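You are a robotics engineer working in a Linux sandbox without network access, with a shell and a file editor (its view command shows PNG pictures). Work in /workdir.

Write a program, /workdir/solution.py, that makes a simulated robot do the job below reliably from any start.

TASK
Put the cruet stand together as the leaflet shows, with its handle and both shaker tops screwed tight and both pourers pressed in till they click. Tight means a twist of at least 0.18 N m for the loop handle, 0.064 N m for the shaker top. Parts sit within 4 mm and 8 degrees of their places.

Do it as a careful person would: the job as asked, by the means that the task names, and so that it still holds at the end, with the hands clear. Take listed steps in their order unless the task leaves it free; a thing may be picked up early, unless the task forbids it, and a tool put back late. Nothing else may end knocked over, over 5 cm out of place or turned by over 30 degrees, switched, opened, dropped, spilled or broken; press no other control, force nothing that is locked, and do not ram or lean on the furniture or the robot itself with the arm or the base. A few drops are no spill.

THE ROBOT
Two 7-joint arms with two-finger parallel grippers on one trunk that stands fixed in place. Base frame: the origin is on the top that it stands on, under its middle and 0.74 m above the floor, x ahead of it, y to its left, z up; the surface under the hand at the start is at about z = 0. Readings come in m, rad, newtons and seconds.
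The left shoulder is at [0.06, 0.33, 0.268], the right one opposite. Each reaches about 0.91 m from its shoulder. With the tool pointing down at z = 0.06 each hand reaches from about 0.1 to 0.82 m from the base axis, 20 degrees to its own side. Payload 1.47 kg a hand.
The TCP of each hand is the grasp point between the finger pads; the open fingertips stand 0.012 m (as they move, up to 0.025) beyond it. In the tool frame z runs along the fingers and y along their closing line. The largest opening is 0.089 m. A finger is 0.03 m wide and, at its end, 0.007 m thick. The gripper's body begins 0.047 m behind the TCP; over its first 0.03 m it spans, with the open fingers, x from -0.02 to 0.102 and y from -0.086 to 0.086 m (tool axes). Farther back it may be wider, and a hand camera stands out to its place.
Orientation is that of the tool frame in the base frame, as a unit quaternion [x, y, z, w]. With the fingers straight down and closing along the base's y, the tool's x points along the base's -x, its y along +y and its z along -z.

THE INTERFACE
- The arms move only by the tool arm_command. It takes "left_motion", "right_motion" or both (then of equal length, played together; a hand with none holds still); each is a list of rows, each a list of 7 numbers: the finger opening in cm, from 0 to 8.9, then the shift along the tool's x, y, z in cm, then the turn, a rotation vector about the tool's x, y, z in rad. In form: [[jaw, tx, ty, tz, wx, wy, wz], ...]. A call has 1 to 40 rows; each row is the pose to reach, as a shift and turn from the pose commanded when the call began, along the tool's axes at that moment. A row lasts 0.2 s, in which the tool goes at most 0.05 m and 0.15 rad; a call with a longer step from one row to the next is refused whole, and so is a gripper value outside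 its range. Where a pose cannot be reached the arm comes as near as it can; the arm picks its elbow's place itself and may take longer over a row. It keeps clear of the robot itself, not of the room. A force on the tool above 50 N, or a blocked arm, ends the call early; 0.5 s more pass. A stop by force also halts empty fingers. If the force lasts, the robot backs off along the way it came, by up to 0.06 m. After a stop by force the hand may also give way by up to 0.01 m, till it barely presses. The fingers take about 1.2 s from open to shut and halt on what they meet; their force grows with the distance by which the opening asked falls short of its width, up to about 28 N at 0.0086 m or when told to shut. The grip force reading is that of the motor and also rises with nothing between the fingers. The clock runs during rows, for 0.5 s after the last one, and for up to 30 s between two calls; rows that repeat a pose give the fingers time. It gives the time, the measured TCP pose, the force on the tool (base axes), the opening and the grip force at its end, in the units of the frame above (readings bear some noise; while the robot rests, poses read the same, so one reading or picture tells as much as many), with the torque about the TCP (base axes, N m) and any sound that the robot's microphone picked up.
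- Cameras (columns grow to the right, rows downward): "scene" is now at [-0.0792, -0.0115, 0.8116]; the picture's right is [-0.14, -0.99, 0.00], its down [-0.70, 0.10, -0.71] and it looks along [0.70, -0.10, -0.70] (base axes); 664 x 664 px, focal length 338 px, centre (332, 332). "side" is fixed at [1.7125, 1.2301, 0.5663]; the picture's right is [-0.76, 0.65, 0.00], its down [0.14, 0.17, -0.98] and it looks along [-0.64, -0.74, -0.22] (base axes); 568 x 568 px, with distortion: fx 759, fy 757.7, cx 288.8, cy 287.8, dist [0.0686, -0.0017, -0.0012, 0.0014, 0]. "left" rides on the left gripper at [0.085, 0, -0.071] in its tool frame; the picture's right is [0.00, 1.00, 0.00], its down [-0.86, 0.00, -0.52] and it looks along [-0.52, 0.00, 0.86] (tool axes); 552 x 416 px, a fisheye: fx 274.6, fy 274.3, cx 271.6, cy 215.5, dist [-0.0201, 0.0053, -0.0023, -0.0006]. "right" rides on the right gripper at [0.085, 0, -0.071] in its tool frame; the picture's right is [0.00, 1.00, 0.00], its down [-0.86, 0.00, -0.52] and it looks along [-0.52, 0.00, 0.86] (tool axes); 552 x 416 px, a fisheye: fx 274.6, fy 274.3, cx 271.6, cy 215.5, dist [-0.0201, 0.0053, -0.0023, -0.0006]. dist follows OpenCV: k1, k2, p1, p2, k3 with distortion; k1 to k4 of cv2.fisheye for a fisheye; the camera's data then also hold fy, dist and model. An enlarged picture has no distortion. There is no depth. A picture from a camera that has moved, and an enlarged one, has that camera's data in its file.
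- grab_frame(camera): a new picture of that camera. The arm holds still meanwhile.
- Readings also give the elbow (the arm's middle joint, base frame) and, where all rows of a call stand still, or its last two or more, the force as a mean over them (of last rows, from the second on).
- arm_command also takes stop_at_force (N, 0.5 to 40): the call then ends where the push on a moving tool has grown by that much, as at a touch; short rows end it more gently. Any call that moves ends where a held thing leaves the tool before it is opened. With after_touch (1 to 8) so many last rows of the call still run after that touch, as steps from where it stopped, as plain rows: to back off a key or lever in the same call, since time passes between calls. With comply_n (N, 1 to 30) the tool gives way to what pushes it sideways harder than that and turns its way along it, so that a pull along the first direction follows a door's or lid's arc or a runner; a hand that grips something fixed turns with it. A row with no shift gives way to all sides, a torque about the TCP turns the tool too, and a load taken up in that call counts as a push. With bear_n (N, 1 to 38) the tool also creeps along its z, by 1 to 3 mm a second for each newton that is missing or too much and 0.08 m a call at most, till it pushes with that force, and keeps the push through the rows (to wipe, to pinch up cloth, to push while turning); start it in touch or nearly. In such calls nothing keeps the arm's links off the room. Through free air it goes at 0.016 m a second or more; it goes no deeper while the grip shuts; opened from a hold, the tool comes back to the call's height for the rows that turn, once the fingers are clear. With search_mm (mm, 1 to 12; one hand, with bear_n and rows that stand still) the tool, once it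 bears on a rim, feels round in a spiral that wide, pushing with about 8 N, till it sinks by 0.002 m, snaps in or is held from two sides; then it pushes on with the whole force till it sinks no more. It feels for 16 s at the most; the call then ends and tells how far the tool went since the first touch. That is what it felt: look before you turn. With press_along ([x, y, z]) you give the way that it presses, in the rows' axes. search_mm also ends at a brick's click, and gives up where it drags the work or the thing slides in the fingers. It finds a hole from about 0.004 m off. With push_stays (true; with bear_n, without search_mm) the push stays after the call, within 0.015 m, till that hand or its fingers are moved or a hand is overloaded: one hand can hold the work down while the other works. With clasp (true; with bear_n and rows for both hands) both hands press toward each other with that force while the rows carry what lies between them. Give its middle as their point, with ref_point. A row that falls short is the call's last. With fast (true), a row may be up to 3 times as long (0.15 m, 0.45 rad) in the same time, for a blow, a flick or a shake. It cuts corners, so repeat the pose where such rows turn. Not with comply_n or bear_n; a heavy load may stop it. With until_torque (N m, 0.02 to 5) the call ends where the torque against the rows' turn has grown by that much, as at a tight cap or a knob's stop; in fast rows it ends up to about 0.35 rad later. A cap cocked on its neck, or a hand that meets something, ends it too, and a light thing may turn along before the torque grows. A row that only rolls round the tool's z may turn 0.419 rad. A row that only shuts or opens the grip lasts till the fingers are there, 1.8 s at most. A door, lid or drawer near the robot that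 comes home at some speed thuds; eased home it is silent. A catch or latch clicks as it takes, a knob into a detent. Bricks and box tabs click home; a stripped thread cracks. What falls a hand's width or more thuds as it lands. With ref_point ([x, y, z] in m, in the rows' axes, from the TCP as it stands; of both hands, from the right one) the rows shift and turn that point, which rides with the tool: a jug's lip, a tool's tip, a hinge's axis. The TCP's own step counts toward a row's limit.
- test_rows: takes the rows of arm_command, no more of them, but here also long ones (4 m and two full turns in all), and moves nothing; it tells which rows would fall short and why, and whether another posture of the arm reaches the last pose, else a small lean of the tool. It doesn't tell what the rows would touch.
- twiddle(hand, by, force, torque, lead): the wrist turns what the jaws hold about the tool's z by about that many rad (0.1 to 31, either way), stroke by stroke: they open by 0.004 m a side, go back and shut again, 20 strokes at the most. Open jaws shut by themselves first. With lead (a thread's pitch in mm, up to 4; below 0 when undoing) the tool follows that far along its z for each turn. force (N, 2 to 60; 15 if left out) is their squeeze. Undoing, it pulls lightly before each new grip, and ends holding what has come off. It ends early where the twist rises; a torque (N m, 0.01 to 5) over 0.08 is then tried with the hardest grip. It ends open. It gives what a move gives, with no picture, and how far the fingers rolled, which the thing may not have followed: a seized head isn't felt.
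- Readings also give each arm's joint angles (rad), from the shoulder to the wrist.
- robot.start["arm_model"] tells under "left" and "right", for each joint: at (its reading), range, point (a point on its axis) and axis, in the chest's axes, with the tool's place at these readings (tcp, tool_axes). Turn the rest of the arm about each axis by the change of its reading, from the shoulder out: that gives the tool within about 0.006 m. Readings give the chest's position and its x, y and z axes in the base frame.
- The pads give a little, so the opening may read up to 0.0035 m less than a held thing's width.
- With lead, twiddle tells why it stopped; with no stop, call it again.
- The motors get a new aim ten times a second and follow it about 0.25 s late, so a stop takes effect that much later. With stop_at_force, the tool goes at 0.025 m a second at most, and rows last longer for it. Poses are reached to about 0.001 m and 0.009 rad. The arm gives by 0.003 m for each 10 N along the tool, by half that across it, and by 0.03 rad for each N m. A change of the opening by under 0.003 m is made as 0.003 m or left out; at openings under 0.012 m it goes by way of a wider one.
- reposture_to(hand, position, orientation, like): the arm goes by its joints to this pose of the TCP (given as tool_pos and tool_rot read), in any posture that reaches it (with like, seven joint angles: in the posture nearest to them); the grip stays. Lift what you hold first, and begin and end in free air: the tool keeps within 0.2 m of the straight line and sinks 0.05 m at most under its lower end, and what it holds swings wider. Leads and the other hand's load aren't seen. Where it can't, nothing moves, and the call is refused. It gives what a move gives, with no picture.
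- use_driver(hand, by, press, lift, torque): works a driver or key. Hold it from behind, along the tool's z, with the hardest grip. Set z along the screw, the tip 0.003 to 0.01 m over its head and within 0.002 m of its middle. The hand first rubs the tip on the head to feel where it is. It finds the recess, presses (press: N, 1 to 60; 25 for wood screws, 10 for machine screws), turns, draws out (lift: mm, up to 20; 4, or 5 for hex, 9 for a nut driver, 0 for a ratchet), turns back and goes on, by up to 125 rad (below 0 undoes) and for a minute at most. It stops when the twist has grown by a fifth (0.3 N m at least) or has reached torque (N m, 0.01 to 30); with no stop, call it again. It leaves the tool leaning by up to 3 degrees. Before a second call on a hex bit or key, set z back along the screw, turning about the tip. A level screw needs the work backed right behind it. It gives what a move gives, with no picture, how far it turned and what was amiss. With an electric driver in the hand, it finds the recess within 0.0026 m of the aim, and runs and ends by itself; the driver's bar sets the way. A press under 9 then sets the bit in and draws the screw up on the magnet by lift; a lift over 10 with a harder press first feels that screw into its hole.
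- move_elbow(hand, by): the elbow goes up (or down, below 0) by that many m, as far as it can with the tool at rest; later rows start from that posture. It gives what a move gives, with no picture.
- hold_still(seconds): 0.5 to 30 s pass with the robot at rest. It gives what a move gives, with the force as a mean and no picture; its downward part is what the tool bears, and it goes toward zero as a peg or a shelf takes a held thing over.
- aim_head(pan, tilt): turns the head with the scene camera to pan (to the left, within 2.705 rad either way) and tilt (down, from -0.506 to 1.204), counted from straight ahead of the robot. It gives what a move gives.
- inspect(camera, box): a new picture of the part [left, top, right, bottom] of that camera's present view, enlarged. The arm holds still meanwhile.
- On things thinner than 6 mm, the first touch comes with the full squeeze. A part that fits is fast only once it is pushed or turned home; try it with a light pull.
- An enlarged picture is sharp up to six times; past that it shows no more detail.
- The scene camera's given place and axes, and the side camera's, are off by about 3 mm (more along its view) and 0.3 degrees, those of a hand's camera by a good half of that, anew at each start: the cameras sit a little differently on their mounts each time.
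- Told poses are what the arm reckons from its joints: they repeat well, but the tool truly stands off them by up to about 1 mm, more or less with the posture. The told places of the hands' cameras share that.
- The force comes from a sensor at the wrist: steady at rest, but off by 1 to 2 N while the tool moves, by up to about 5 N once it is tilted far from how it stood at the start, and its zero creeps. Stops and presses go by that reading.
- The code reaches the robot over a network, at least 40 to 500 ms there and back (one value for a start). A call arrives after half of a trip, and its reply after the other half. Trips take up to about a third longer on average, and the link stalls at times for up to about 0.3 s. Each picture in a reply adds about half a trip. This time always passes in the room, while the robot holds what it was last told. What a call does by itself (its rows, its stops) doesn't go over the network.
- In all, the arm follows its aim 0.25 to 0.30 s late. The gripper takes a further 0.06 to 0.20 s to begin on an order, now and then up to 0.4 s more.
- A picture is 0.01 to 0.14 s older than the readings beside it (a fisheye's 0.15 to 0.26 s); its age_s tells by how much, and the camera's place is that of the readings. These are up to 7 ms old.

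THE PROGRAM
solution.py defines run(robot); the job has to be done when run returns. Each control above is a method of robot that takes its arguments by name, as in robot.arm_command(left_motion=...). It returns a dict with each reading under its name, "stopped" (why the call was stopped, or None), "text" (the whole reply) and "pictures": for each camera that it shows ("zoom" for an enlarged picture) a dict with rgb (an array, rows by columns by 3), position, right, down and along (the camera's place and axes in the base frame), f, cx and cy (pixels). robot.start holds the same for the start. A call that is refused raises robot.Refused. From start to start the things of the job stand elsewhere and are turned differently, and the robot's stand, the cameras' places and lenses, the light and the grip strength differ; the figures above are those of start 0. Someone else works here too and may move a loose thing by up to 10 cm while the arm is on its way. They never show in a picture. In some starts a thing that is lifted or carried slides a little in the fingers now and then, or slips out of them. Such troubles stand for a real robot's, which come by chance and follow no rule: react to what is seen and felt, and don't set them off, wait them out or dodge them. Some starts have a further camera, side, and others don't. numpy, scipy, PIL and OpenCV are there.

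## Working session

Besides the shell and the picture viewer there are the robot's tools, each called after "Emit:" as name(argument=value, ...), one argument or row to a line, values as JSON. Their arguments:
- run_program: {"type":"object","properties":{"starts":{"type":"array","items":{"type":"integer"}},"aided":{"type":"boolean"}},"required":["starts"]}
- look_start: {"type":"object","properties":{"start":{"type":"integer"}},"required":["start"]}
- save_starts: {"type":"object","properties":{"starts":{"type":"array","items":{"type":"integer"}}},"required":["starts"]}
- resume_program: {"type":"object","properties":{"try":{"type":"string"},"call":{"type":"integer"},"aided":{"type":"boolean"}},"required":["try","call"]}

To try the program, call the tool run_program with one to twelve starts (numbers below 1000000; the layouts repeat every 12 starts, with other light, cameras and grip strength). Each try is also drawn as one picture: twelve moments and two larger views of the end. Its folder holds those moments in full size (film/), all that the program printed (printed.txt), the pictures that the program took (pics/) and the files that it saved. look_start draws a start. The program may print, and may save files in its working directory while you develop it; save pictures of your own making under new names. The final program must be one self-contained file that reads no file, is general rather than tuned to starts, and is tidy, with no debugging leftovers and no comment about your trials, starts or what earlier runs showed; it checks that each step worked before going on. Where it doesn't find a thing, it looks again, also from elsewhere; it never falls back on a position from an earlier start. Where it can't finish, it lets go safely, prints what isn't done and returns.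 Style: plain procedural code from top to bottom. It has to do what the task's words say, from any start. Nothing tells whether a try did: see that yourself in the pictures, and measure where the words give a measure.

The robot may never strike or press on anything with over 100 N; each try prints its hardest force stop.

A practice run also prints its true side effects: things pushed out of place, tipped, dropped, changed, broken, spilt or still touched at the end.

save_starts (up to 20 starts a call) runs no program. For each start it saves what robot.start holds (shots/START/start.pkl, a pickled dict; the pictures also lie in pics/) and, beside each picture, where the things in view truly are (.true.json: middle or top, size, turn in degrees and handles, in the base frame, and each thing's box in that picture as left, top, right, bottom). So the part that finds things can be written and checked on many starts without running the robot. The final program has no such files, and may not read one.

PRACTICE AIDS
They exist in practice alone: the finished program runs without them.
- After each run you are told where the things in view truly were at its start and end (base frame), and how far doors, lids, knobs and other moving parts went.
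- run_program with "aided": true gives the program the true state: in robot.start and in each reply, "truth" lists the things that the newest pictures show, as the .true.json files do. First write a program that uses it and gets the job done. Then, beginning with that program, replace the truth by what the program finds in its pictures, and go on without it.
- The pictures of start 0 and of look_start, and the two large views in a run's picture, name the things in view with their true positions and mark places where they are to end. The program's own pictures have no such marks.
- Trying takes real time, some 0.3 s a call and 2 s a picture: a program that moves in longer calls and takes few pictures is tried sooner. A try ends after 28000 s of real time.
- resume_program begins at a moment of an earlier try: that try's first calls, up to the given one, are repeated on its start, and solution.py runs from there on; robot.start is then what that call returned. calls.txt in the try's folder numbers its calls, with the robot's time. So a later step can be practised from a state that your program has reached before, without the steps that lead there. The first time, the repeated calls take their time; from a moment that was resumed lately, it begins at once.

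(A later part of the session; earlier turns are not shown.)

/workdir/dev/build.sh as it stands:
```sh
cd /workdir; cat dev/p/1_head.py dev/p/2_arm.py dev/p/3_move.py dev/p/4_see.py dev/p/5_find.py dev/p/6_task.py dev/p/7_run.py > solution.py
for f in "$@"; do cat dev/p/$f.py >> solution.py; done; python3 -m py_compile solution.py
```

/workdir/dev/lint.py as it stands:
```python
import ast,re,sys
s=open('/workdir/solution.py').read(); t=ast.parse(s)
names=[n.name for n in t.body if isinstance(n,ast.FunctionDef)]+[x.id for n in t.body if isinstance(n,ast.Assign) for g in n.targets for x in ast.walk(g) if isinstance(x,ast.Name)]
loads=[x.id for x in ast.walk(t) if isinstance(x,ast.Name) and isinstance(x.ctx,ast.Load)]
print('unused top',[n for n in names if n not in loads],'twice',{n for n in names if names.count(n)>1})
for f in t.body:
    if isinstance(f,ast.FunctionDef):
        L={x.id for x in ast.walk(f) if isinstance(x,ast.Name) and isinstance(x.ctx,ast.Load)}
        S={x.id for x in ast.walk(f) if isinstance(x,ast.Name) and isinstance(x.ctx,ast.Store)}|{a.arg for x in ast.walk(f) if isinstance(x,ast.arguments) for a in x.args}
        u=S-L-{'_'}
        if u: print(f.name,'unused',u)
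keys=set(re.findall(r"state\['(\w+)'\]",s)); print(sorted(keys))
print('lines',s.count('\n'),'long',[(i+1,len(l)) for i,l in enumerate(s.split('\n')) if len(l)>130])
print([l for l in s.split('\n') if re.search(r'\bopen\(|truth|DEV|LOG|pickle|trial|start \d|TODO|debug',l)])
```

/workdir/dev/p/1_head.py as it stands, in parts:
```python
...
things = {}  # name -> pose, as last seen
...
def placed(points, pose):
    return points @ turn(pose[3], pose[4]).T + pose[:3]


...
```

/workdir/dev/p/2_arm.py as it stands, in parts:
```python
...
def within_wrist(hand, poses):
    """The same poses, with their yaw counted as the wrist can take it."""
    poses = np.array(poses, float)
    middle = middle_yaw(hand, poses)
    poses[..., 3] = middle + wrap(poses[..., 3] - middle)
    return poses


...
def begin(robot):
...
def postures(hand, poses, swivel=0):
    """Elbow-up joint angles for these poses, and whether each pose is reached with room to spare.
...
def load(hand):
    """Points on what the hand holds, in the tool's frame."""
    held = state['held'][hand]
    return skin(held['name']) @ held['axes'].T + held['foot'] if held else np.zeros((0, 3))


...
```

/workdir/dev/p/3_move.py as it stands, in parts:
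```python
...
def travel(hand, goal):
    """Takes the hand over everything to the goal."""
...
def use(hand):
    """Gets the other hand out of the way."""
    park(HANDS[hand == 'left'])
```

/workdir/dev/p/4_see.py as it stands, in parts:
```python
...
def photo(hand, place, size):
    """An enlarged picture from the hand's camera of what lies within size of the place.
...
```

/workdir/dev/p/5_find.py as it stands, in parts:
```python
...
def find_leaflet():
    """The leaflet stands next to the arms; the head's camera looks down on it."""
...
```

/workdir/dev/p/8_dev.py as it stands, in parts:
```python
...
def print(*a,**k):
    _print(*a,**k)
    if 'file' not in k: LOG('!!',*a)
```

```bash
cd /workdir && for r in 144 143; do awk '/== STEP fit_handle/,/fit_handle<attempt/' runs/065_start$r/log.txt | sed -e 's/\] w\([0-9.]*\) \[.*\]/] w\1/' | cut -c1-150 | tail -n 26; echo; done
```

```text
#231 381 feel_for_seat<feel_for_seat r [500.9, -98.1, 182.6, -150.3, 0.2] F[0.4, -0.9, -0.4] T0.0 w7.9 [0.43, 0.14, 0.06, 2.01, -0.02, 0.99, -0.02] st
#232 383 feel_for_seat<feel_for_seat r [500.6, -102.5, 185.8, -150.1, 0.7] F[2.9, 2.3, -2.3] T-0.01 w7.9 [0.42, 0.12, 0.05, 2.02, -0.0, 0.98, -0.04]
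#233 385 feel_for_seat<feel_for_seat r [500.4, -102.9, 182.1, -150.2, 0.5] F[0.2, 0.4, 0.0] T0.0 w7.9 [0.42, 0.13, 0.05, 2.03, -0.0, 0.98, -0.04] stop
#234 387 feel_for_seat<feel_for_seat r [503.1, -100.8, 184.9, -150.2, -1.0] F[-1.4, -1.6, -1.8] T0.0 w7.9 [0.43, 0.15, 0.05, 1.98, -0.01, 1.03, -0.04]
#235 388 feel_for_seat<feel_for_seat r [503.0, -99.9, 184.8, -150.2, -0.4] F[-3.6, -2.1, -1.2] T-0.01 w7.9 [0.43, 0.14, 0.06, 1.99, -0.01, 1.01, -0.03
#236 389 feel_for_seat<feel_for_seat r [504.1, -98.8, 182.6, -150.2, -0.2] F[-0.9, -0.6, -0.7] T-0.01 w7.9 [0.43, 0.15, 0.06, 1.99, -0.01, 1.0, -0.03]
#237 391 feel_for_seat<feel_for_seat r [500.4, -100.3, 186.5, -150.2, 1.3] F[3.0, 1.0, -2.4] T-0.01 w7.9 [0.43, 0.12, 0.06, 2.03, -0.01, 0.97, -0.03]
#238 392 feel_for_seat<feel_for_seat r [499.8, -99.6, 186.8, -149.9, 0.4] F[3.8, 1.2, -0.2] T0.0 w7.9 [0.43, 0.12, 0.06, 2.02, -0.01, 0.99, -0.04]
#239 393 feel_for_seat<feel_for_seat r [498.6, -100.5, 182.0, -149.9, 0.2] F[1.7, 0.0, -0.9] T0.0 w7.9 [0.43, 0.13, 0.06, 2.02, -0.01, 0.99, -0.04] st
#240 395 feel_for_seat<feel_for_seat r [501.3, -103.1, 185.3, -149.9, -0.9] F[-1.7, 1.1, -2.3] T-0.01 w7.9 [0.42, 0.14, 0.06, 1.99, 0.0, 1.02, -0.05]
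#241 396 feel_for_seat<feel_for_seat r [502.6, -103.4, 184.5, -150.3, -0.6] F[-3.6, 0.4, -0.4] T0.0 w7.9 [0.42, 0.14, 0.05, 2.0, -0.01, 1.01, -0.04]
#242 398 feel_for_seat<feel_for_seat r [502.9, -103.3, 182.4, -150.3, -0.3] F[-1.9, 0.0, -0.2] T-0.01 w7.9 [0.42, 0.14, 0.06, 2.0, -0.01, 1.0, -0.03] 
   FEEL calls 75 [-0.0, 2.7, 28.0]
#243 399 deliver<insert r [502.9, -103.2, 182.3, -150.3, -0.3] F[-1.7, -0.4, 0.0] T-0.01 w7.9 [0.42, 0.14, 0.06, 2.0, -0.01, 1.0, -0.03] stopped in ro
#244 401 set_jaws<release r [503.8, -104.2, 182.2, -150.3, 0.1] F[-0.3, -0.1, -0.4] T0.0 w39.6 [0.42, 0.14, 0.06, 2.01, -0.02, 0.99, -0.03]
#245 402 release<deliver r [504.5, -104.5, 242.6, -150.5, 0.1] F[0.1, 0.2, -0.3] T-0.01 w39.6 [0.42, 0.08, 0.06, 1.9, -0.01, 1.16, -0.04]
   LOOK k028 handle [498.3, -102.4, 78.0, 118.7, 0.0] rate 0.63 moved 3.9 ERR [-0.7, 0.6, 0.0] true yaw -61 tilt 0
   GRASP right [500.9, -99.5, 154.0, -150.2, 0.0] gap 40.0 opening 40
#247 404 travel<grasp r [501.5, -100.3, 214.4, -150.3, 0.4] F[0.1, 0.3, -0.4] T-0.01 w39.6 [0.42, 0.1, 0.06, 1.96, -0.01, 1.07, -0.03]
   LOOK k029 dish [498.1, -102.5, 0.0, -171.4, 0.0] rate 0.62 moved 4.2 ERR [-0.9, 0.5, 0.0] true yaw -172 tilt 0
#249 406 grasp<fit_handle r [498.7, -103.0, 209.1, -151.0, 0.3] F[-0.2, 0.2, -0.5] T0.0 w39.6 [0.42, 0.09, 0.06, 1.99, -0.01, 1.06, -0.02]
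   LOOK k030 dish [497.7, -102.4, 0.0, -171.4, 0.0] rate 0.64 moved 0.4 ERR [-1.3, 0.6, 0.0] true yaw -172 tilt 0
#251 407 grasp<fit_handle r [497.8, -102.7, 188.5, -151.0, 0.3] F[0.0, -0.1, -0.3] T0.0 w39.6 [0.42, 0.12, 0.06, 2.02, -0.01, 1.0, -0.02]
#252 410 grasp<fit_handle r [497.6, -102.6, 153.8, -151.6, 0.3] F[-0.1, 0.0, -0.4] T0.0 w39.6 [0.42, 0.16, 0.06, 2.07, -0.01, 0.91, -0.01]
#253 411 set_jaws<grasp r [497.6, -102.7, 153.9, -151.6, 0.3] F[0.0, -0.2, -0.4] T-0.01 w7.9 [0.42, 0.16, 0.06, 2.07, -0.01, 0.91, -0.01]
#254 412 fit_handle<attempt r [497.8, -102.7, 153.8, -151.6, 0.1] F[-1.1, -0.9, 3.0] T0.01 w7.9 [0.42, 0.16, 0.06, 2.07, -0.01, 0.91, -0.01]

#106 199 travel<grasp r [526.7, -418.7, 140.2, -179.4, -0.1] F[0.1, 0.5, -0.1] T0.01 w39.6 [0.12, 0.13, -0.31, 2.15, 0.05, 0.86, -0.24]
   LOOK k021 handle [528.2, -421.4, 4.0, 183.4, 0.0] rate 0.43 moved 3.1 ERR [0.2, -1.4, 0.0] true yaw 182 tilt 0
#108 200 grasp<insert r [528.4, -421.4, 134.7, -176.7, -0.0] F[-0.2, 0.6, 0.3] T0.0 w39.6 [0.11, 0.15, -0.31, 2.15, 0.06, 0.85, -0.29]
   LOOK k022 handle [528.6, -420.8, 4.0, 183.9, 0.0] rate 0.51 moved 0.7 ERR [0.6, -0.8, 0.0] true yaw 182 tilt 0
#110 204 grasp<insert r [529.0, -421.0, 115.0, 93.7, -0.2] F[0.1, 0.4, 0.1] T0.0 w39.6 [0.21, 0.19, -0.41, 2.17, 0.11, 0.8, 1.23]
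#111 206 grasp<insert r [528.6, -420.7, 80.4, 93.8, 0.0] F[-0.1, 0.6, 0.1] T0.0 w39.6 [0.26, 0.27, -0.46, 2.2, 0.18, 0.71, 1.18]
#112 208 set_jaws<grasp r [528.5, -420.7, 80.3, 93.8, -0.2] F[-0.4, 0.5, 0.1] T0.0 w7.9 [0.26, 0.27, -0.46, 2.2, 0.18, 0.71, 1.18]
#113 210 travel<deliver r [528.0, -420.7, 135.6, 93.8, 0.0] F[0.0, 0.5, -1.2] T0.0 w7.9 [0.28, 0.16, -0.48, 2.15, 0.1, 0.85, 1.24]
#114 216 travel<deliver r [500.1, 10.5, 212.2, -149.7, 0.0] F[-0.1, 0.4, -1.2] T0.0 w7.9 [0.58, 0.3, 0.09, 1.7, -0.03, 1.14, 0.15]
   INHAND k023 handle shift [-0.0, 0.7, -0.0] rate 0.65 ERR [1.6, -0.8, -0.1] true yaw -60 tilt 0
   LOOK k024 dish [500.9, 10.1, 0.0, -170.0, 0.0] rate 0.53 moved 0.4 ERR [-0.1, -0.9, 0.0] true yaw 100 tilt 0
#117 217 lower<lower r [500.0, 10.3, 212.2, -149.7, 0.0] F[-0.1, 0.3, -1.3] T0.0 w7.9 [0.58, 0.3, 0.09, 1.7, -0.03, 1.14, 0.15]
#118 224 lower<lower r [501.7, 10.3, 154.1, -149.7, -0.1] F[0.7, 0.5, 0.7] T0.0 w7.9 [0.58, 0.36, 0.09, 1.79, -0.04, 0.99, 0.15] stopped in row 26 (ri
   LOWER short -0.2 aside [-1.0, 0.9]
#119 225 set_jaws<release r [501.7, 10.3, 154.1, -149.7, -0.1] F[-0.2, 0.7, 0.2] T0.01 w39.6 [0.58, 0.36, 0.09, 1.79, -0.04, 0.99, 0.15]
#120 227 release<deliver r [501.7, 10.2, 214.5, -149.7, -0.1] F[-0.3, 0.4, 0.2] T0.0 w39.6 [0.57, 0.3, 0.1, 1.69, -0.03, 1.15, 0.15]
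   LOOK k025 handle [500.2, 9.1, 78.0, -59.3, 0.0] rate 0.58 moved 1.2 ERR [-0.8, -1.9, 0.0] true yaw -60 tilt 0
   GRASP right [500.9, 10.1, 154.0, -149.7, 0.0] gap 40.0 opening 40
#122 228 travel<grasp r [500.6, 10.3, 214.2, -149.7, -0.1] F[-0.1, 0.6, 0.2] T0.0 w39.6 [0.57, 0.3, 0.1, 1.7, -0.03, 1.15, 0.15]
   LOOK k026 dish [500.7, 10.5, 0.0, -169.8, 0.0] rate 0.52 moved 0.5 ERR [-0.3, -0.5, 0.0] true yaw 100 tilt 0
#124 230 grasp<fit_handle r [500.8, 10.6, 208.3, -149.7, -0.1] F[0.0, 0.4, 0.3] T0.0 w39.6 [0.57, 0.31, 0.1, 1.7, -0.03, 1.13, 0.15]
   LOOK k027 dish [500.7, 10.6, 0.0, -170.0, 0.0] rate 0.54 moved 0.1 ERR [-0.3, -0.4, 0.0] true yaw 100 tilt 0
#126 231 grasp<fit_handle r [500.8, 10.2, 188.1, -149.7, -0.1] F[0.0, 0.6, 0.2] T0.0 w39.6 [0.57, 0.32, 0.1, 1.74, -0.04, 1.08, 0.16]
#127 233 grasp<fit_handle r [500.7, 10.5, 153.9, -149.7, -0.1] F[-0.2, 0.7, 0.4] T0.0 w39.6 [0.57, 0.36, 0.1, 1.79, -0.04, 0.99, 0.16]
#128 235 set_jaws<grasp r [500.9, 10.2, 153.9, -149.9, 0.1] F[0.7, -0.8, 0.4] T-0.01 w7.9 [0.57, 0.36, 0.1, 1.79, -0.05, 0.99, 0.16]
#129 236 fit_handle<attempt r [500.9, 10.2, 153.9, -149.7, 0.1] F[-0.4, -0.6, 2.8] T-0.01 w7.9 [0.57, 0.36, 0.1, 1.79, -0.04, 0.99, 0.16]
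```

```bash
cd /workdir && grep -n -B9 -A4 'push<tighten_handle' runs/065_start135/log.txt | sed -e 's/\] w\([0-9.]*\) \[.*\]/] w\1/' | cut -c1-130 | tail -n 48
```

```text
186-#164 346 fit_handle<attempt r [500.8, -98.4, 150.6, -62.6, -0.1] F[-1.1, -1.0, 3.8] T-0.04 w8.1 [0.32, 0.18, 0.18, 2.06, -0.04
187-#165 353 fit_handle<attempt r [501.5, -100.2, 150.3, 117.7, -0.1] F[0.8, -2.1, 3.4] T-0.03 w8.1 [0.55, 0.18, -0.07, 2.05, 0.02
188-#166 354 fit_handle<attempt r [501.5, -100.2, 150.3, 117.6, -0.1] F[3.2, -1.3, -0.2] T-0.01 w8.1 [0.55, 0.18, -0.07, 2.05, 0.0
189-#167 356 set_jaws<fit_handle r [500.7, -98.8, 150.2, 117.7, -0.2] F[0.5, -0.1, 0.0] T-0.01 w67.5 [0.55, 0.18, -0.07, 2.05, 0.0
190-#168 358 fit_handle<attempt r [500.3, -99.2, 150.6, -62.4, -0.1] F[0.6, -0.2, 0.2] T-0.01 w67.5 [0.27, 0.18, 0.22, 2.05, -0.05
191-#169 361 set_jaws<fit_handle r [500.9, -98.8, 150.5, -62.5, -0.1] F[2.8, 1.1, 0.0] T-0.04 w8.1 [0.27, 0.18, 0.22, 2.05, -0.05,
192-#170 362 fit_handle<attempt r [500.9, -98.8, 150.5, -62.5, -0.1] F[-0.7, -0.7, 4.2] T-0.01 w8.1 [0.27, 0.18, 0.22, 2.05, -0.05
193-#171 366 fit_handle<attempt r [502.0, -98.8, 150.3, -152.3, -0.1] F[2.0, 0.5, -0.1] T-0.15 w8.1 [0.39, 0.18, 0.09, 2.05, -0.02
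194:#172 368 push<tighten_handle r [501.9, -98.8, 150.3, -152.2, -0.1] F[-1.2, -1.0, 5.3] T-0.08 w8.1 [0.39, 0.18, 0.1, 2.05, -0.0
195-#173 369 tighten_handle<fit_handle r [502.0, -98.8, 150.3, -152.3, -0.1] F[-3.8, -2.1, 6.6] T0.17 w8.1 [0.39, 0.18, 0.1, 2.05,
196-#174 370 tighten_handle<fit_handle r [502.0, -98.6, 150.3, -153.7, -0.2] F[-4.6, -2.3, 7.9] T0.18 w8.1 [0.39, 0.18, 0.09, 2.05
197-#175 370 tighten_handle<fit_handle r [502.0, -98.3, 150.3, -154.5, -0.2] F[-3.6, -1.5, 6.1] T0.19 w8.1 [0.39, 0.19, 0.09, 2.05
198-#176 371 tighten_handle<fit_handle r [501.7, -98.1, 150.3, -155.8, -0.2] F[-3.3, -1.6, 6.2] T0.24 w8.1 [0.4, 0.19, 0.09, 2.04,
--
491-   LOOK k075 dish [502.3, -99.0, 0.0, -171.3, 0.0] rate 0.61 moved 1.1 ERR [0.3, -0.0, 0.0] true yaw 9 tilt 0
492-#447 886 grasp<turn_stand l [501.7, -98.8, 205.0, -166.0, 0.0] F[0.2, -1.1, 0.0] T-0.01 w40.3 [0.81, 0.52, -0.05, 1.4, 0.03, 1
493-   LOOK k076 dish [502.0, -99.0, 0.0, -171.3, 0.0] rate 0.60 moved 0.2 ERR [0.0, -0.0, 0.0] true yaw 9 tilt 0
494-#449 888 grasp<turn_stand l [501.9, -98.6, 184.9, -166.0, 0.0] F[0.1, -0.8, 0.0] T-0.01 w40.3 [0.81, 0.53, -0.05, 1.44, 0.03, 
495-#450 890 grasp<turn_stand l [502.5, -99.6, 149.7, -166.6, 0.0] F[0.0, -1.1, 0.2] T-0.01 w40.3 [0.81, 0.57, -0.05, 1.49, 0.03, 
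496-#451 892 set_jaws<grasp l [502.4, -99.1, 149.8, -166.3, 0.0] F[-0.9, 0.6, 0.3] T0.13 w8.1 [0.81, 0.57, -0.05, 1.49, 0.03, 1.09
497-#452 893 turn_stand<present l [502.1, -99.6, 159.8, -166.6, 0.0] F[0.4, -1.1, -9.3] T-0.01 w8.1 [0.81, 0.56, -0.05, 1.48, 0.03
498-#453 896 turn_stand<present l [502.8, -99.4, 158.2, -126.6, -0.1] F[0.4, -0.8, -9.6] T-0.01 w8.1 [0.89, 0.56, -0.16, 1.47, 0.1
499-#454 898 turn_stand<present l [503.0, -100.1, 150.3, -126.2, -0.1] F[1.9, -2.9, -3.6] T-0.01 w8.1 [0.89, 0.57, -0.16, 1.48, 0.
500:#455 899 push<tighten_handle l [503.2, -100.4, 150.0, -126.2, -0.1] F[-1.9, 0.8, 7.0] T-0.01 w8.1 [0.89, 0.57, -0.16, 1.48, 0.
501:#456 900 push<tighten_handle l [503.3, -100.4, 150.0, -126.2, -0.1] F[-2.6, 1.5, 8.6] T0.02 w8.1 [0.89, 0.57, -0.16, 1.48, 0.1
502:#457 902 push<tighten_handle l [503.2, -100.4, 150.0, -126.3, -0.2] F[-0.6, 0.5, 7.9] T-0.06 w8.1 [0.89, 0.57, -0.16, 1.49, 0.
503-#458 903 tighten_handle<turn_stand l [503.3, -100.5, 150.0, -126.8, -0.1] F[-1.2, 0.7, 7.8] T0.17 w8.1 [0.89, 0.57, -0.16, 1.4
504-#459 904 tighten_handle<turn_stand l [503.2, -100.4, 150.0, -127.9, 0.1] F[0.0, -1.4, 7.3] T0.2 w8.1 [0.89, 0.57, -0.16, 1.49,
505-#460 904 tighten_handle<turn_stand l [503.2, -100.5, 150.0, -128.8, 0.1] F[-0.3, -1.1, 7.1] T0.28 w8.1 [0.89, 0.57, -0.15, 1.4
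506-#461 907 set_jaws<leave_handle l [502.9, -100.2, 150.4, -128.9, -0.1] F[0.2, -0.9, 0.0] T-0.01 w13.7 [0.89, 0.57, -0.15, 1.49,
--
714-   LOOK k108 dish [502.9, -101.8, 0.0, -151.0, 0.0] rate 0.71 moved 0.4 ERR [0.9, 0.2, 0.0] true yaw 29 tilt 0
715-#654 1259 grasp<turn_stand l [502.9, -102.0, 205.3, -148.1, -0.0] F[0.1, -0.9, 0.2] T-0.01 w39.5 [0.98, 0.55, -0.29, 1.38, 0.1
716-   LOOK k109 dish [502.6, -101.8, 0.0, -151.0, 0.0] rate 0.71 moved 0.2 ERR [0.6, 0.2, 0.0] true yaw 29 tilt 0
717-#656 1261 grasp<turn_stand l [502.7, -101.8, 185.0, -148.1, -0.0] F[0.1, -1.1, 0.1] T-0.01 w39.5 [0.98, 0.56, -0.28, 1.42, 0.1
718-#657 1263 grasp<turn_stand l [502.6, -101.5, 149.6, -148.6, -0.0] F[0.1, -1.2, 0.1] T-0.02 w39.5 [0.98, 0.59, -0.27, 1.48, 0.1
719-#658 1265 set_jaws<grasp l [502.7, -101.8, 149.6, -148.4, -0.0] F[1.3, -3.1, 0.2] T0.08 w8.1 [0.98, 0.59, -0.27, 1.48, 0.17, 1
720-#659 1267 turn_stand<present l [502.4, -101.3, 153.0, -148.6, -0.1] F[0.0, -1.2, -12.9] T-0.02 w8.1 [0.98, 0.58, -0.27, 1.47, 
721-#660 1269 turn_stand<present l [503.0, -101.6, 159.0, -128.4, -0.1] F[0.1, -1.2, -12.9] T-0.02 w8.1 [1.04, 0.6, -0.36, 1.45, 0
722-#661 1272 turn_stand<present l [502.5, -101.8, 149.8, -128.4, -0.1] F[-1.9, 0.5, -7.7] T0.01 w8.1 [1.04, 0.6, -0.36, 1.47, 0.2
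723:#662 1273 push<tighten_handle l [502.4, -101.8, 149.7, -128.4, -0.1] F[-7.5, 5.3, 6.2] T0.03 w8.1 [1.04, 0.6, -0.36, 1.48, 0.2
724:#663 1274 push<tighten_handle l [502.3, -101.7, 149.7, -128.4, -0.2] F[-2.9, 0.9, 4.7] T0.02 w8.1 [1.05, 0.6, -0.36, 1.48, 0.2
725:#664 1275 push<tighten_handle l [502.2, -101.7, 149.7, -128.4, -0.2] F[-1.8, 0.9, 6.9] T0.0 w8.1 [1.05, 0.59, -0.36, 1.49, 0.2
726:#665 1276 push<tighten_handle l [502.2, -101.7, 149.7, -128.4, -0.1] F[-1.2, -0.6, 7.8] T0.03 w8.1 [1.05, 0.59, -0.36, 1.49, 0
727-#666 1277 tighten_handle<turn_stand l [502.2, -101.7, 149.7, -128.9, -0.2] F[-1.3, -0.6, 7.9] T0.23 w8.1 [1.05, 0.59, -0.36, 1
728-#667 1278 tighten_handle<turn_stand l [502.3, -101.7, 149.7, -129.7, -0.1] F[-1.2, -0.7, 7.7] T0.26 w8.1 [1.04, 0.59, -0.36, 1
729-#668 1279 tighten_handle<turn_stand l [502.3, -101.6, 149.7, -131.0, -0.1] F[-1.2, -0.8, 7.5] T0.28 w8.1 [1.04, 0.59, -0.35, 1
730-#669 1283 set_jaws<leave_handle l [501.7, -100.5, 148.2, -131.5, 0.2] F[0.2, -1.2, 0.0] T-0.01 w13.7 [1.04, 0.59, -0.35, 1.49,
```

```bash
cd /workdir && cat > /tmp/h.py <<'EOF'
import pickle,glob,sys
for run in sys.argv[1:]:
    last=None
    for f in sorted(glob.glob(f'/workdir/runs/{run}/k[0-9]*.pkl')):
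        k=pickle.load(open(f,'rb'))
        T={t['name']:t for t in k.get('truth') or []}
        if 'loop handle' in T and 'ring carrier' in T and 'cruet stand dish' in T and 'carrier' in k['fitted']:
            cur=tuple(T[n]['yaw'] for n in ('loop handle','ring carrier','cruet stand dish'))
            if cur!=last: print(run,k['calls'],cur,(cur[0]-cur[2]+45)%90-45, T['loop handle']['foot_top_z'])
            last=cur
print(T['loop handle'])
EOF
python3 /tmp/h.py 065_start135 065_start141 065_start137; grep -n 'turn_stand<' runs/065_start135/log.txt | sed -e 's/\] w\([0-9.]*\) \[.*\]/] w\1/' | cut -c1-130
```

```text
065_start135 100 (91.0, -170.0, 10.0) -9.0 [0.004, 0.1]
065_start135 108 (-150.0, -170.0, 10.0) 20.0 [0.136, 0.232]
065_start135 191 (-166.0, -171.0, 9.0) 5.0 [0.074, 0.17]
065_start135 424 (-166.0, -172.0, 9.0) 5.0 [0.074, 0.17]
065_start135 464 (-129.0, -132.0, 49.0) 2.0 [0.074, 0.17]
065_start135 542 (-128.0, -131.0, 49.0) 3.0 [0.074, 0.17]
065_start135 612 (-148.0, -151.0, 29.0) 3.0 [0.074, 0.169]
065_start135 672 (-131.0, -132.0, 49.0) 0.0 [0.074, 0.169]
065_start141 107 (87.0, -170.0, -170.0) -13.0 [0.004, 0.1]
065_start141 115 (-150.0, -170.0, -170.0) 20.0 [0.135, 0.231]
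065_start141 121 (-149.0, -170.0, -170.0) 21.0 [0.078, 0.174]
065_start141 195 (-167.0, -170.0, -170.0) 3.0 [0.074, 0.17]
065_start141 380 (-167.0, -171.0, -171.0) 4.0 [0.074, 0.17]
065_start141 423 (-131.0, -131.0, -132.0) 1.0 [0.074, 0.169]
065_start141 496 (-131.0, -131.0, -131.0) 0.0 [0.074, 0.169]
065_start141 563 (-151.0, -151.0, -151.0) 0.0 [0.074, 0.169]
065_start141 636 (-133.0, -131.0, -132.0) -1.0 [0.074, 0.169]
065_start141 671 (-133.0, -132.0, -132.0) -1.0 [0.074, 0.169]
065_start137 99 (98.0, -170.0, 11.0) -3.0 [0.004, 0.1]
065_start137 107 (-150.0, -170.0, 11.0) 19.0 [0.136, 0.232]
065_start137 187 (-169.0, -170.0, 10.0) 1.0 [0.074, 0.17]
065_start137 346 (-169.0, -171.0, 10.0) 1.0 [0.074, 0.17]
065_start137 387 (-132.0, -131.0, 49.0) -1.0 [0.074, 0.169]
065_start137 463 (-131.0, -131.0, 50.0) -1.0 [0.074, 0.169]
065_start137 498 (-151.0, -151.0, 30.0) -1.0 [0.074, 0.169]
065_start137 606 (-112.0, -111.0, 69.0) -1.0 [0.074, 0.169]
{'name': 'loop handle', 'centre': [0.503, -0.114, 0.122], 'size': [0.049, 0.016, 0.096], 'yaw': -112.0, 'tilt': 0, 'foot_top_z': [0.074, 0.169]}
497:#452 893 turn_stand<present l [502.1, -99.6, 159.8, -166.6, 0.0] F[0.4, -1.1, -9.3] T-0.01 w8.1 [0.81, 0.56, -0.05, 1.48, 0.03
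498:#453 896 turn_stand<present l [502.8, -99.4, 158.2, -126.6, -0.1] F[0.4, -0.8, -9.6] T-0.01 w8.1 [0.89, 0.56, -0.16, 1.47, 0.1
499:#454 898 turn_stand<present l [503.0, -100.1, 150.3, -126.2, -0.1] F[1.9, -2.9, -3.6] T-0.01 w8.1 [0.89, 0.57, -0.16, 1.48, 0.
662:#606 1178 turn_stand<present l [502.9, -100.6, 153.1, -128.0, 0.2] F[0.2, -0.9, -12.9] T-0.02 w8.1 [0.86, 0.58, -0.12, 1.46, 0
663:#607 1179 turn_stand<present l [503.0, -100.3, 153.8, -148.3, -0.1] F[0.2, -1.0, -12.9] T-0.02 w8.1 [0.82, 0.57, -0.06, 1.48, 
664:#608 1182 turn_stand<present l [503.4, -101.8, 150.9, -148.3, 0.0] F[-6.8, 4.0, 1.2] T0.01 w8.1 [0.82, 0.58, -0.06, 1.47, 0.04
720:#659 1267 turn_stand<present l [502.4, -101.3, 153.0, -148.6, -0.1] F[0.0, -1.2, -12.9] T-0.02 w8.1 [0.98, 0.58, -0.27, 1.47, 
721:#660 1269 turn_stand<present l [503.0, -101.6, 159.0, -128.4, -0.1] F[0.1, -1.2, -12.9] T-0.02 w8.1 [1.04, 0.6, -0.36, 1.45, 0
722:#661 1272 turn_stand<present l [502.5, -101.8, 149.8, -128.4, -0.1] F[-1.9, 0.5, -7.7] T0.01 w8.1 [1.04, 0.6, -0.36, 1.47, 0.2
```

```bash
cd /workdir && cat > solution.py <<'EOF'
import numpy as np
from scipy.spatial.transform import Rotation
def run(robot):
    def step(deg=0, down=0, x=0, y=0):
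        r = robot.arm_command(right_motion=[[0,x/10,y/10,down/10,0,0,np.radians(deg)]])
        A = Rotation.from_quat(r['right_tool_rot']).as_matrix()
        return f"{np.degrees(np.arctan2(-A[0,1],A[1,1]))%360:.0f}:{r['right_ft_torque'][2]}", r
    def truth():
        T={t['name']:t.get('yaw') for t in robot.inspect(camera='right',box=[150,100,400,350]).get('truth',[])}
        print('  true',T.get('loop handle'),T.get('ring carrier'),T.get('cruet stand dish'))
    def sweep():
        for deg,n in ((-3,9),(3,9)):
            out=[step(deg) for _ in range(n)]
            print(deg,' '.join(o[0] for o in out),out[-1][1]['right_ft_force'],out[-1][1]['right_ft_torque']); truth()
    truth()
    s,r=step(0,3); print(s,r['right_ft_force'])
    sweep()
    step(-1)
    for _ in range(4): s,r=step(0,-5); print('up',s,r['right_ft_force'],r['right_tool_pos'])
    for _ in range(4): s,r=step(0,5); print('down',s,r['right_ft_force'],r['right_tool_pos'])
    print([step(1)[0] for _ in range(2)]); step(-1)
    sweep()
    for x,y in ((1.5,0),(-3,0),(1.5,1.5),(0,-3)):
        s,r=step(0,0,x,y); print('side',s,r['right_ft_force'])
        sweep()
EOF
```

```text
(no output)
```

Emit:
resume_program(
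  try="061_start135",
  call=239,
  aided=true,
)

```text
start 135: the program ran to its end; ended at 570 s after 138 calls; force stops 0; side effects: cruet handle is still touched; picture: runs/066_start135/film.png
truly, at the start (base frame, m): cruet stand dish middle [0.522, -0.132, 0.044], turned 4.0 degrees; ring carrier middle [0.448, -0.5, 0.038], turned 91.0 degrees; oil cruet middle [0.601, -0.443, 0.059], turned 91.0 degrees; vinegar cruet middle [0.447, 0.105, 0.059], turned 90.0 degrees; salt shaker middle [0.547, 0.105, 0.035], turned 90.0 degrees; pepper shaker middle [0.602, -0.523, 0.035], turned 91.0 degrees; toothpick holder middle [0.637, 0.1, 0.038], turned 90.0 degrees; loop handle middle [0.543, -0.599, 0.052], turned 91.0 degrees; pourer middle [0.543, 0.19, 0.016], turned -87.0 degrees; pourer middle [0.451, 0.175, 0.016], turned 150.0 degrees; shaker top middle [0.599, 0.204, 0.013], turned -80.0 degrees; shaker top middle [0.484, 0.338, 0.009], turned -84.0 degrees; cruet leaflet middle [0.227, -0.126, 0.133], turned 88.0 degrees; right cruet tray middle [0.547, 0.175, 0.008], turned 90.0 degrees; red staff t-shirt middle [0.513, 0.487, 0.044], its own corners (two of the hem, then the upper outer ends) [[0.521, 0.392, 0.005], [0.494, 0.497, 0.002], [0.642, 0.406, 0.012], [0.453, 0.417, 0.001]], the middle of its top edge [0.545, 0.597, 0.005], 12% lying open
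truly, at the end (base frame, m): cruet stand dish middle [0.499, -0.099, 0.044], turned 9.0 degrees; ring carrier middle [0.498, -0.091, 0.04], turned -172.0 degrees; oil cruet middle [0.601, -0.443, 0.059], turned 91.0 degrees; vinegar cruet middle [0.447, 0.105, 0.059], turned 90.0 degrees; salt shaker middle [0.547, 0.105, 0.035], turned 90.0 degrees; pepper shaker middle [0.602, -0.523, 0.035], turned 91.0 degrees; toothpick holder middle [0.637, 0.1, 0.038], turned 90.0 degrees; loop handle middle [0.499, -0.099, 0.122], turned -167.0 degrees; pourer middle [0.543, 0.19, 0.016], turned -87.0 degrees; pourer middle [0.451, 0.175, 0.016], turned 150.0 degrees; shaker top middle [0.599, 0.204, 0.013], turned -80.0 degrees; shaker top middle [0.484, 0.338, 0.009], turned -84.0 degrees; cruet leaflet middle [0.227, -0.126, 0.133], turned 88.0 degrees; red staff t-shirt middle [0.513, 0.487, 0.044], its own corners (two of the hem, then the upper outer ends) [[0.521, 0.392, 0.005], [0.494, 0.497, 0.002], [0.642, 0.406, 0.012], [0.453, 0.417, 0.001]], the middle of its top edge [0.545, 0.597, 0.005], 12% lying open; right cruet tray middle [0.547, 0.175, 0.008], turned 90.0 degrees; left cruet tray middle [0.502, -0.519, 0.01], turned 91.0 degrees
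  true -167.0 -172.0 9.0
193:0.34 [-0.5, -0.7, 8.7]
-3 194:-0.45 197:-0.42 200:-0.31 204:-0.25 207:-0.19 210:-0.11 213:-0.04 216:-0.05 219:-0.04 [-4.1, -1.6, 9.9] [0.08, -0.01, -0.04]
  true -141.0 -172.0 9.0
3 216:0.02 213:0.02 210:0.05 208:0.14 204:0.24 202:0.31 199:0.36 196:0.44 193:0.54 [-0.8, -1.3, 8.3] [-0.07, 0.04, 0.54]
  true -167.0 -172.0 9.0
up 193:0.0 [3.9, 1.4, 0.0] [0.5001, -0.1002, 0.1495]
up 193:-0.01 [0.5, -0.1, -7.1] [0.4983, -0.1005, 0.1505]
up 193:-0.01 [0.4, -0.2, -7.7] [0.4997, -0.1009, 0.1568]
up 193:-0.01 [0.4, -0.2, -7.5] [0.4995, -0.0998, 0.1647]
down 193:-0.01 [0.5, -0.1, -7.4] [0.4994, -0.0998, 0.1589]
down 193:-0.01 [0.5, -0.2, -7.3] [0.4997, -0.1002, 0.1538]
down 193:0.0 [0.6, -0.1, -6.4] [0.5, -0.1, 0.1494]
down 193:0.02 [-3.3, -2.4, 3.8] [0.5, -0.0999, 0.1494]
['192:-0.02', '192:0.07']
-3 194:-0.43 197:-0.34 201:-0.28 204:-0.24 207:-0.16 210:-0.08 213:-0.04 216:-0.03 219:-0.03 [-2.1, -0.1, 5.4] [-0.04, 0.17, -0.03]
  true -141.0 -172.0 8.0
3 216:0.02 213:0.02 210:0.05 207:0.12 204:0.19 202:0.27 199:0.35 196:0.35 193:0.44 [-2.6, -1.1, 5.4] [0.12, -0.11, 0.44]
  true -167.0 -172.0 8.0
side 193:0.21 [-5.6, -2.1, 6.5]
-3 194:-0.44 197:-0.35 200:-0.33 204:-0.24 206:-0.16 210:-0.09 213:-0.03 216:-0.05 219:-0.04 [-3.3, -2.0, 5.8] [0.01, 0.12, -0.04]
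  true -141.0 -172.0 9.0
3 216:0.02 213:0.03 210:0.06 207:0.09 204:0.22 202:0.29 199:0.35 196:0.33 193:0.49 [-1.6, -0.4, 3.9] [0.0, 0.09, 0.49]
  true -167.0 -173.0 8.0
side 192:0.05 [4.9, 0.3, 2.0]
-3 194:-0.15 197:-0.36 200:-0.38 203:-0.3 206:-0.22 210:-0.15 213:-0.07 216:-0.03 219:-0.04 [1.8, 0.1, 4.0] [-0.04, 0.13, -0.04]
  true -141.0 -169.0 11.0
3 216:0.02 213:0.04 210:0.13 208:0.21 204:0.29 202:0.33 199:0.41 196:0.47 193:0.36 [-0.6, -1.3, 5.8] [-0.06, 0.19, 0.36]
  true -167.0 -171.0 10.0
side 193:0.29 [-1.9, -0.1, 6.5]
-3 194:-0.36 197:-0.43 200:-0.39 203:-0.34 206:-0.27 210:-0.17 213:-0.1 216:-0.04 219:-0.05 [-1.0, -0.6, 5.4] [-0.02, 0.06, -0.05]
  true -141.0 -168.0 12.0
3 216:0.01 213:0.01 210:0.13 207:0.21 204:0.27 202:0.33 199:0.47 196:0.47 193:0.46 [0.3, 0.6, 4.4] [0.01, 0.01, 0.46]
  true -167.0 -171.0 9.0
side 192:0.37 [-1.9, -4.4, 6.2]
-3 194:-0.42 197:-0.44 200:-0.38 203:-0.33 206:-0.26 209:-0.18 213:-0.09 216:-0.04 219:-0.05 [1.2, -2.0, 5.1] [-0.02, 0.1, -0.05]
  true -141.0 -169.0 12.0
3 216:0.02 213:0.04 210:0.12 207:0.21 204:0.28 202:0.3 199:0.45 196:0.5 193:0.27 [-0.6, -2.2, 6.4] [-0.02, 0.25, 0.27]
  true -167.0 -172.0 9.0
```

```bash
cd /workdir && bash dev/build.sh && python3 dev/lint.py && cp solution.py dev/sol_067.py && md5sum solution.py; ls; ls -la *.png dev/*.png /tmp/*leaf* 2>/dev/null | head -40; df -h /workdir | tail -1
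```

```text
unused top [] twice set()
['aim', 'cloth', 'doubts', 'failed', 'fallen', 'held', 'jaw', 'lens', 'loose', 'model', 'opening', 'pose', 'reply', 'rest', 'robot', 'site', 'snapped', 'sunk', 'turned']
lines 1649 long []
[]
ea360a013c86ed4c140d379944eb94b6  solution.py
__pycache__
dev
pics
runs
shots
solution.py
start0
/dev/vda        252G   13G   69G  16% /
```

```bash
cd /workdir && ls pics | head -30; ls shots | head -5; ls shots/* | head -20; ls runs | head -12; grep -l -i leaflet start0/pics/*.json | head; python3 - <<'EOF'
import pickle
d=pickle.load(open('/workdir/dev/leaf.pkl','rb')); print(type(d), len(d)); 
try: print(list(d)[:3] if not isinstance(d,dict) else list(d.keys())[:10])
except Exception as e: print(e)
EOF
```

```text
0
1
10
11
2
shots/0:
pics
start.pkl

shots/1:
pics
start.pkl

shots/10:
pics
start.pkl

shots/11:
pics
start.pkl

shots/2:
pics
start.pkl

002_start0
003_start0
004_start0
005_start0
005_start1
005_start10
005_start11
005_start2
005_start3
005_start4
005_start5
005_start6
<class 'list'> 12
[array([222., -80.,   0.,  -2.,   0.]), array([169.,   5.,   0.,  -1.,   0.]), array([223., -61.,   0.,   0.,   0.])]
```

```bash
cd /workdir && ls -R pics | head -20; for r in 002_start0 003_start0 004_start0 005_start0 005_start5; do echo $r; ls runs/$r runs/$r/pics | head -30 | tr '\n' ' '; echo; done; ls /tmp/*.png | head -50
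```

```text
pics:
002_start0
runs/002_start0: calls.txt film.png pics printed.txt solution.py  runs/002_start0/pics: 001_zoom.png 
003_start0
runs/003_start0: calls.txt film.png printed.txt solution.py 
004_start0
runs/004_start0: calls.txt film.png printed.txt solution.py 
005_start0
runs/005_start0: calls.txt film.png printed.txt solution.py 
005_start5
runs/005_start5: calls.txt film.png printed.txt solution.py 
/tmp/m.png
/tmp/m2.png
/tmp/sc0.png
/tmp/sc1.png
/tmp/sc2.pngls: cannot access 'runs/003_start0/pics': No such file or directory
ls: cannot access 'runs/004_start0/pics': No such file or directory
ls: cannot access 'runs/005_start0/pics': No such file or directory
ls: cannot access 'runs/005_start5/pics': No such file or directory
```

View /workdir/runs/002_start0/pics/001_zoom.png

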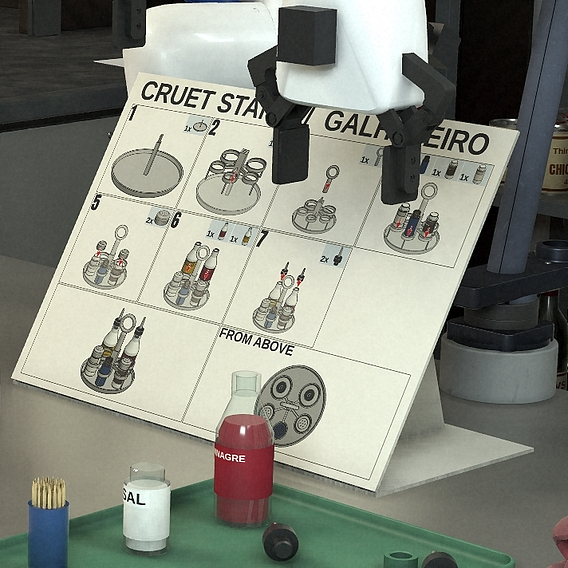

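```bash
cd /workdir && cat runs/002_start0/solution.py; ls runs | tr '\n' ' ' | cut -c1-700; ls shots/1/pics
```

```text
import numpy as np, pickle
from scipy.spatial.transform import Rotation as Rot
S={}
def upd(r):
    S['r']=r; return r
def pose(h):
    r=S['r']; return np.array(r[h+'_tool_pos']), Rot.from_quat(r[h+'_tool_rot']).as_matrix()
def down(yaw,pitch=0):
    return Rot.from_euler('z',yaw).as_matrix()@np.diag([-1.,1,-1])@Rot.from_euler('y',pitch).as_matrix()
def move(robot,h,p,R,jaw=8.9,**k):
    p0,R0=pose(h)
    d=R0.T@(np.array(p)-p0); w=Rot.from_matrix(R0.T@R).as_rotvec()
    n=int(max(1,np.ceil(np.linalg.norm(d)/0.04),np.ceil(np.linalg.norm(w)/0.14)))
    rows=[[jaw,*(d*100*i/n),*(w*i/n)] for i in range(1,n+1)]
    r=upd(robot.arm_command(**{h+'_motion':[[float(x) for x in q] for q in rows]},**k))
    print(r['text']); print(list(r['pictures']))
    return r
def run(robot):
    upd(robot.start)
    r=robot.inspect(camera='side',box=[310,215,490,365]); print(r['text']); print({k:v for k,v in r['pictures']['zoom'].items() if k!='rgb'}, r['pictures']['zoom']['rgb'].shape)
    robot.inspect(camera='side',box=[130,280,320,360])
    robot.inspect(camera='side',box=[300,310,480,430])
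    move(robot,'left',[0.45,0.3,0.3],down(0))
    move(robot,'right',[0.45,-0.1,0.3],down(1.5))
    move(robot,'right',[0.47,-0.08,0.2],down(3.1,-0.35))
    r=robot.grab_frame(camera='right'); print(r['text'])
    for b in ([60,20,500,350],[120,20,290,150],[260,20,430,150],[120,120,290,250],[260,120,430,250]):
        r=robot.inspect(camera='right',box=b); print({k:v for k,v in r['pictures']['zoom'].items() if k!='rgb'}, r['pictures']['zoom']['rgb'].shape)
002_start0 003_start0 004_start0 005_start0 005_start1 005_start10 005_start11 005_start2 005_start3 005_start4 005_start5 005_start6 005_start7 005_start8 005_start9 006_start3 007_start3 008_start3 009_start3 010_start3 011_start3 012_start3 013_start3 014_start3 015_start3 016_start3 017_start3 018_start3 019_start0 019_start1 019_start10 019_start11 019_start2 019_start3 019_start4 019_start5 019_start6 019_start7 019_start8 019_start9 020_start4 021_start4 022_start4 023_start4 024_start4 025_start4 026_start0 026_start1 026_start10 026_start11 026_start2 026_start3 026_start4 026_start5 026_start6 026_start7 026_start8 026_start9 027_start12 027_start13 027_start14 027_start15 027_star
000_left.json
000_left.png
000_left.true.json
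000_right.json
000_right.png
000_right.true.json
000_scene.json
000_scene.png
000_scene.true.json
000_side.json
000_side.png
000_side.true.json
```

```bash
cd /workdir && bash dev/build.sh && cat >> solution.py <<'EOF'


def run(robot):
    begin(robot)
    find_leaflet()
    hand = 'right' if things['leaflet'][1] < 0 else 'left'
    use(hand)
    leaf = things['leaflet']
    pose = within_wrist(hand, [[*placed(np.array([290, 0, 260]), leaf), leaf[3], 30]])[0]
    for yaw, pitch in ((0, 20), (180, -35), (180, -20)):
        pose = within_wrist(hand, [[*placed(np.array([270, 0, 240]), leaf), leaf[3] + yaw, pitch]])[0]
        if postures(hand, pose)[1][0]:
            travel(hand, pose)
            break
    print(hand, pose)
    for i, (at, size) in enumerate((((22, 0, 132), 230), ((72, 105, 45), 75), ((72, -105, 45), 75), ((20, -20, 135), 110))):
        view = photo(hand, placed(np.array(at, float), leaf), size)
        cv2.imwrite(f'leaf{i}.png', view['rgb'][..., ::-1])
EOF
cat runs/005_start0/printed.txt | head -10 | cut -c1-200
```

```text
2.7 left [0.6001, 0.4, 0.4197] [0.539, 0.527, -1.131, 1.026, 0.492, 1.84, -2.899] [0.2281, 0.2849, 0.5101] None
3.7 left [0.6003, 0.3999, 0.4206] [0.534, 0.529, -1.129, 1.019, 0.494, 1.843, -2.89] [0.228, 0.2858, 0.5099] None
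4.7 left [0.599, 0.3998, 0.4195] [0.546, 0.524, -1.134, 1.035, 0.487, 1.836, -2.89] [0.2262, 0.2849, 0.5109] None
0.0889 [-0.316, 0.949, 0.0, -0.001]
6.4 left [0.6006, 0.4011, 0.4201] [0.531, 0.531, -1.126, 1.019, 0.492, 1.841, -2.89] [0.2289, 0.2859, 0.5091] None
7.3 left [0.5993, 0.3998, 0.42] [0.543, 0.522, -1.129, 1.03, 0.487, 1.836, -2.889] [0.226, 0.285, 0.5111] None
0.04 [-0.316, 0.949, 0.0, 0.0]
8.5 left [0.6004, 0.3998, 0.4197] [0.536, 0.527, -1.126, 1.023, 0.49, 1.84, -2.889] [0.2281, 0.2859, 0.5099] None
9.5 left [0.6004, 0.3998, 0.4197] [0.536, 0.527, -1.126, 1.023, 0.49, 1.84, -2.889] [0.2281, 0.2859, 0.5099] None
0.0319 [-0.316, 0.949, 0.0, 0.0]
```

Emit:
run_program(
  starts=[1,6],
)

```text
start 1: the program ran to its end; ended at 21 s after 12 calls; force stops 0; side effects: none; picture: runs/067_start1/film.png
truly, at the start (base frame, m): cruet stand dish middle [0.516, 0.138, 0.044], turned 177.0 degrees; ring carrier middle [0.425, -0.17, 0.038], turned 99.0 degrees; oil cruet middle [0.569, -0.092, 0.059], turned 99.0 degrees; vinegar cruet middle [0.411, 0.348, 0.059], turned 90.0 degrees; salt shaker middle [0.511, 0.349, 0.035], turned 90.0 degrees; pepper shaker middle [0.581, -0.171, 0.035], turned 99.0 degrees; toothpick holder middle [0.601, 0.344, 0.038], turned 90.0 degrees; loop handle middle [0.533, -0.254, 0.052], turned 99.0 degrees; pourer middle [0.417, 0.42, 0.016], turned 71.0 degrees; pourer middle [0.606, 0.579, 0.012], turned 175.0 degrees; shaker top middle [0.495, 0.446, 0.013], turned 137.0 degrees; shaker top middle [0.565, 0.394, 0.013], turned 75.0 degrees; cruet leaflet middle [0.169, 0.005, 0.133], turned 89.0 degrees; left cruet tray middle [0.482, -0.181, 0.01], turned 99.0 degrees; right cruet tray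 middle [0.511, 0.419, 0.008], turned 90.0 degrees
truly, at the end (base frame, m): cruet stand dish middle [0.516, 0.138, 0.044], turned 177.0 degrees; ring carrier middle [0.425, -0.17, 0.038], turned 99.0 degrees; oil cruet middle [0.569, -0.092, 0.059], turned 99.0 degrees; vinegar cruet middle [0.411, 0.348, 0.059], turned 90.0 degrees; salt shaker middle [0.511, 0.349, 0.035], turned 90.0 degrees; pepper shaker middle [0.581, -0.171, 0.035], turned 99.0 degrees; toothpick holder middle [0.601, 0.344, 0.038], turned 90.0 degrees; loop handle middle [0.533, -0.254, 0.052], turned 99.0 degrees; pourer middle [0.417, 0.42, 0.016], turned 71.0 degrees; pourer middle [0.606, 0.579, 0.012], turned 175.0 degrees; shaker top middle [0.495, 0.446, 0.013], turned 137.0 degrees; shaker top middle [0.565, 0.394, 0.013], turned 75.0 degrees; left cruet tray middle [0.482, -0.181, 0.01], turned 99.0 degrees; cruet leaflet middle [0.169, 0.005, 0.133], turned 89.0 degrees
left [438.97368148   0.73021131 240.          -0.8         20.        ]

start 6: the program ran to its end; ended at 19 s after 12 calls; force stops 0; side effects: none; picture: runs/067_start6/film.png
truly, at the start (base frame, m): cruet stand dish middle [0.563, -0.036, 0.044], turned 49.0 degrees; ring carrier middle [0.437, -0.322, 0.038], turned 81.0 degrees; oil cruet middle [0.598, -0.292, 0.059], turned 81.0 degrees; vinegar cruet middle [0.389, 0.264, 0.059], turned 89.0 degrees; salt shaker middle [0.489, 0.261, 0.035], turned 89.0 degrees; pepper shaker middle [0.585, -0.371, 0.035], turned 81.0 degrees; toothpick holder middle [0.579, 0.254, 0.038], turned 89.0 degrees; loop handle middle [0.514, -0.436, 0.052], turned 81.0 degrees; pourer middle [0.445, 0.474, 0.015], turned 97.0 degrees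; pourer middle [0.391, 0.329, 0.016], turned -118.0 degrees; shaker top middle [0.607, 0.337, 0.013], turned -64.0 degrees; shaker top middle [0.481, 0.35, 0.013], turned 137.0 degrees; cruet leaflet middle [0.169, 0.002, 0.133], turned 87.0 degrees; right cruet tray middle [0.491, 0.331, 0.008], turned 89.0 degrees; left cruet tray middle [0.487, -0.35, 0.01], turned 81.0 degrees
truly, at the end (base frame, m): cruet stand dish middle [0.563, -0.036, 0.044], turned 49.0 degrees; ring carrier middle [0.437, -0.322, 0.038], turned 81.0 degrees; oil cruet middle [0.598, -0.292, 0.059], turned 81.0 degrees; vinegar cruet middle [0.389, 0.264, 0.059], turned 89.0 degrees; salt shaker middle [0.489, 0.261, 0.035], turned 89.0 degrees; pepper shaker middle [0.585, -0.371, 0.035], turned 81.0 degrees; toothpick holder middle [0.579, 0.254, 0.038], turned 89.0 degrees; loop handle middle [0.514, -0.436, 0.052], turned 81.0 degrees; pourer middle [0.445, 0.474, 0.015], turned 97.0 degrees; pourer middle [0.391, 0.329, 0.016], turned -118.0 degrees; shaker top middle [0.607, 0.337, 0.013], turned -64.0 degrees; shaker top middle [0.481, 0.35, 0.013], turned 137.0 degrees; cruet leaflet middle [0.169, 0.002, 0.133], turned 87.0 degrees; left cruet tray middle [0.487, -0.35, 0.01], turned 81.0 degrees; right cruet tray middle [0.491, 0.331, 0.008], turned 89.0 degrees
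left [438.72205384  -8.74800679 240.          -2.6         20.        ]
```

```bash
cd /workdir && python3 - <<'EOF'
import cv2,numpy as np
rows=[]
for s in (1,6):
    ims=[cv2.resize(cv2.imread(f'runs/067_start{s}/leaf{i}.png'),(450,450)) for i in range(4)]
    rows.append(np.hstack(ims))
cv2.imwrite('/tmp/leafs.png',np.vstack(rows))
EOF
```

```text
(no output)
```

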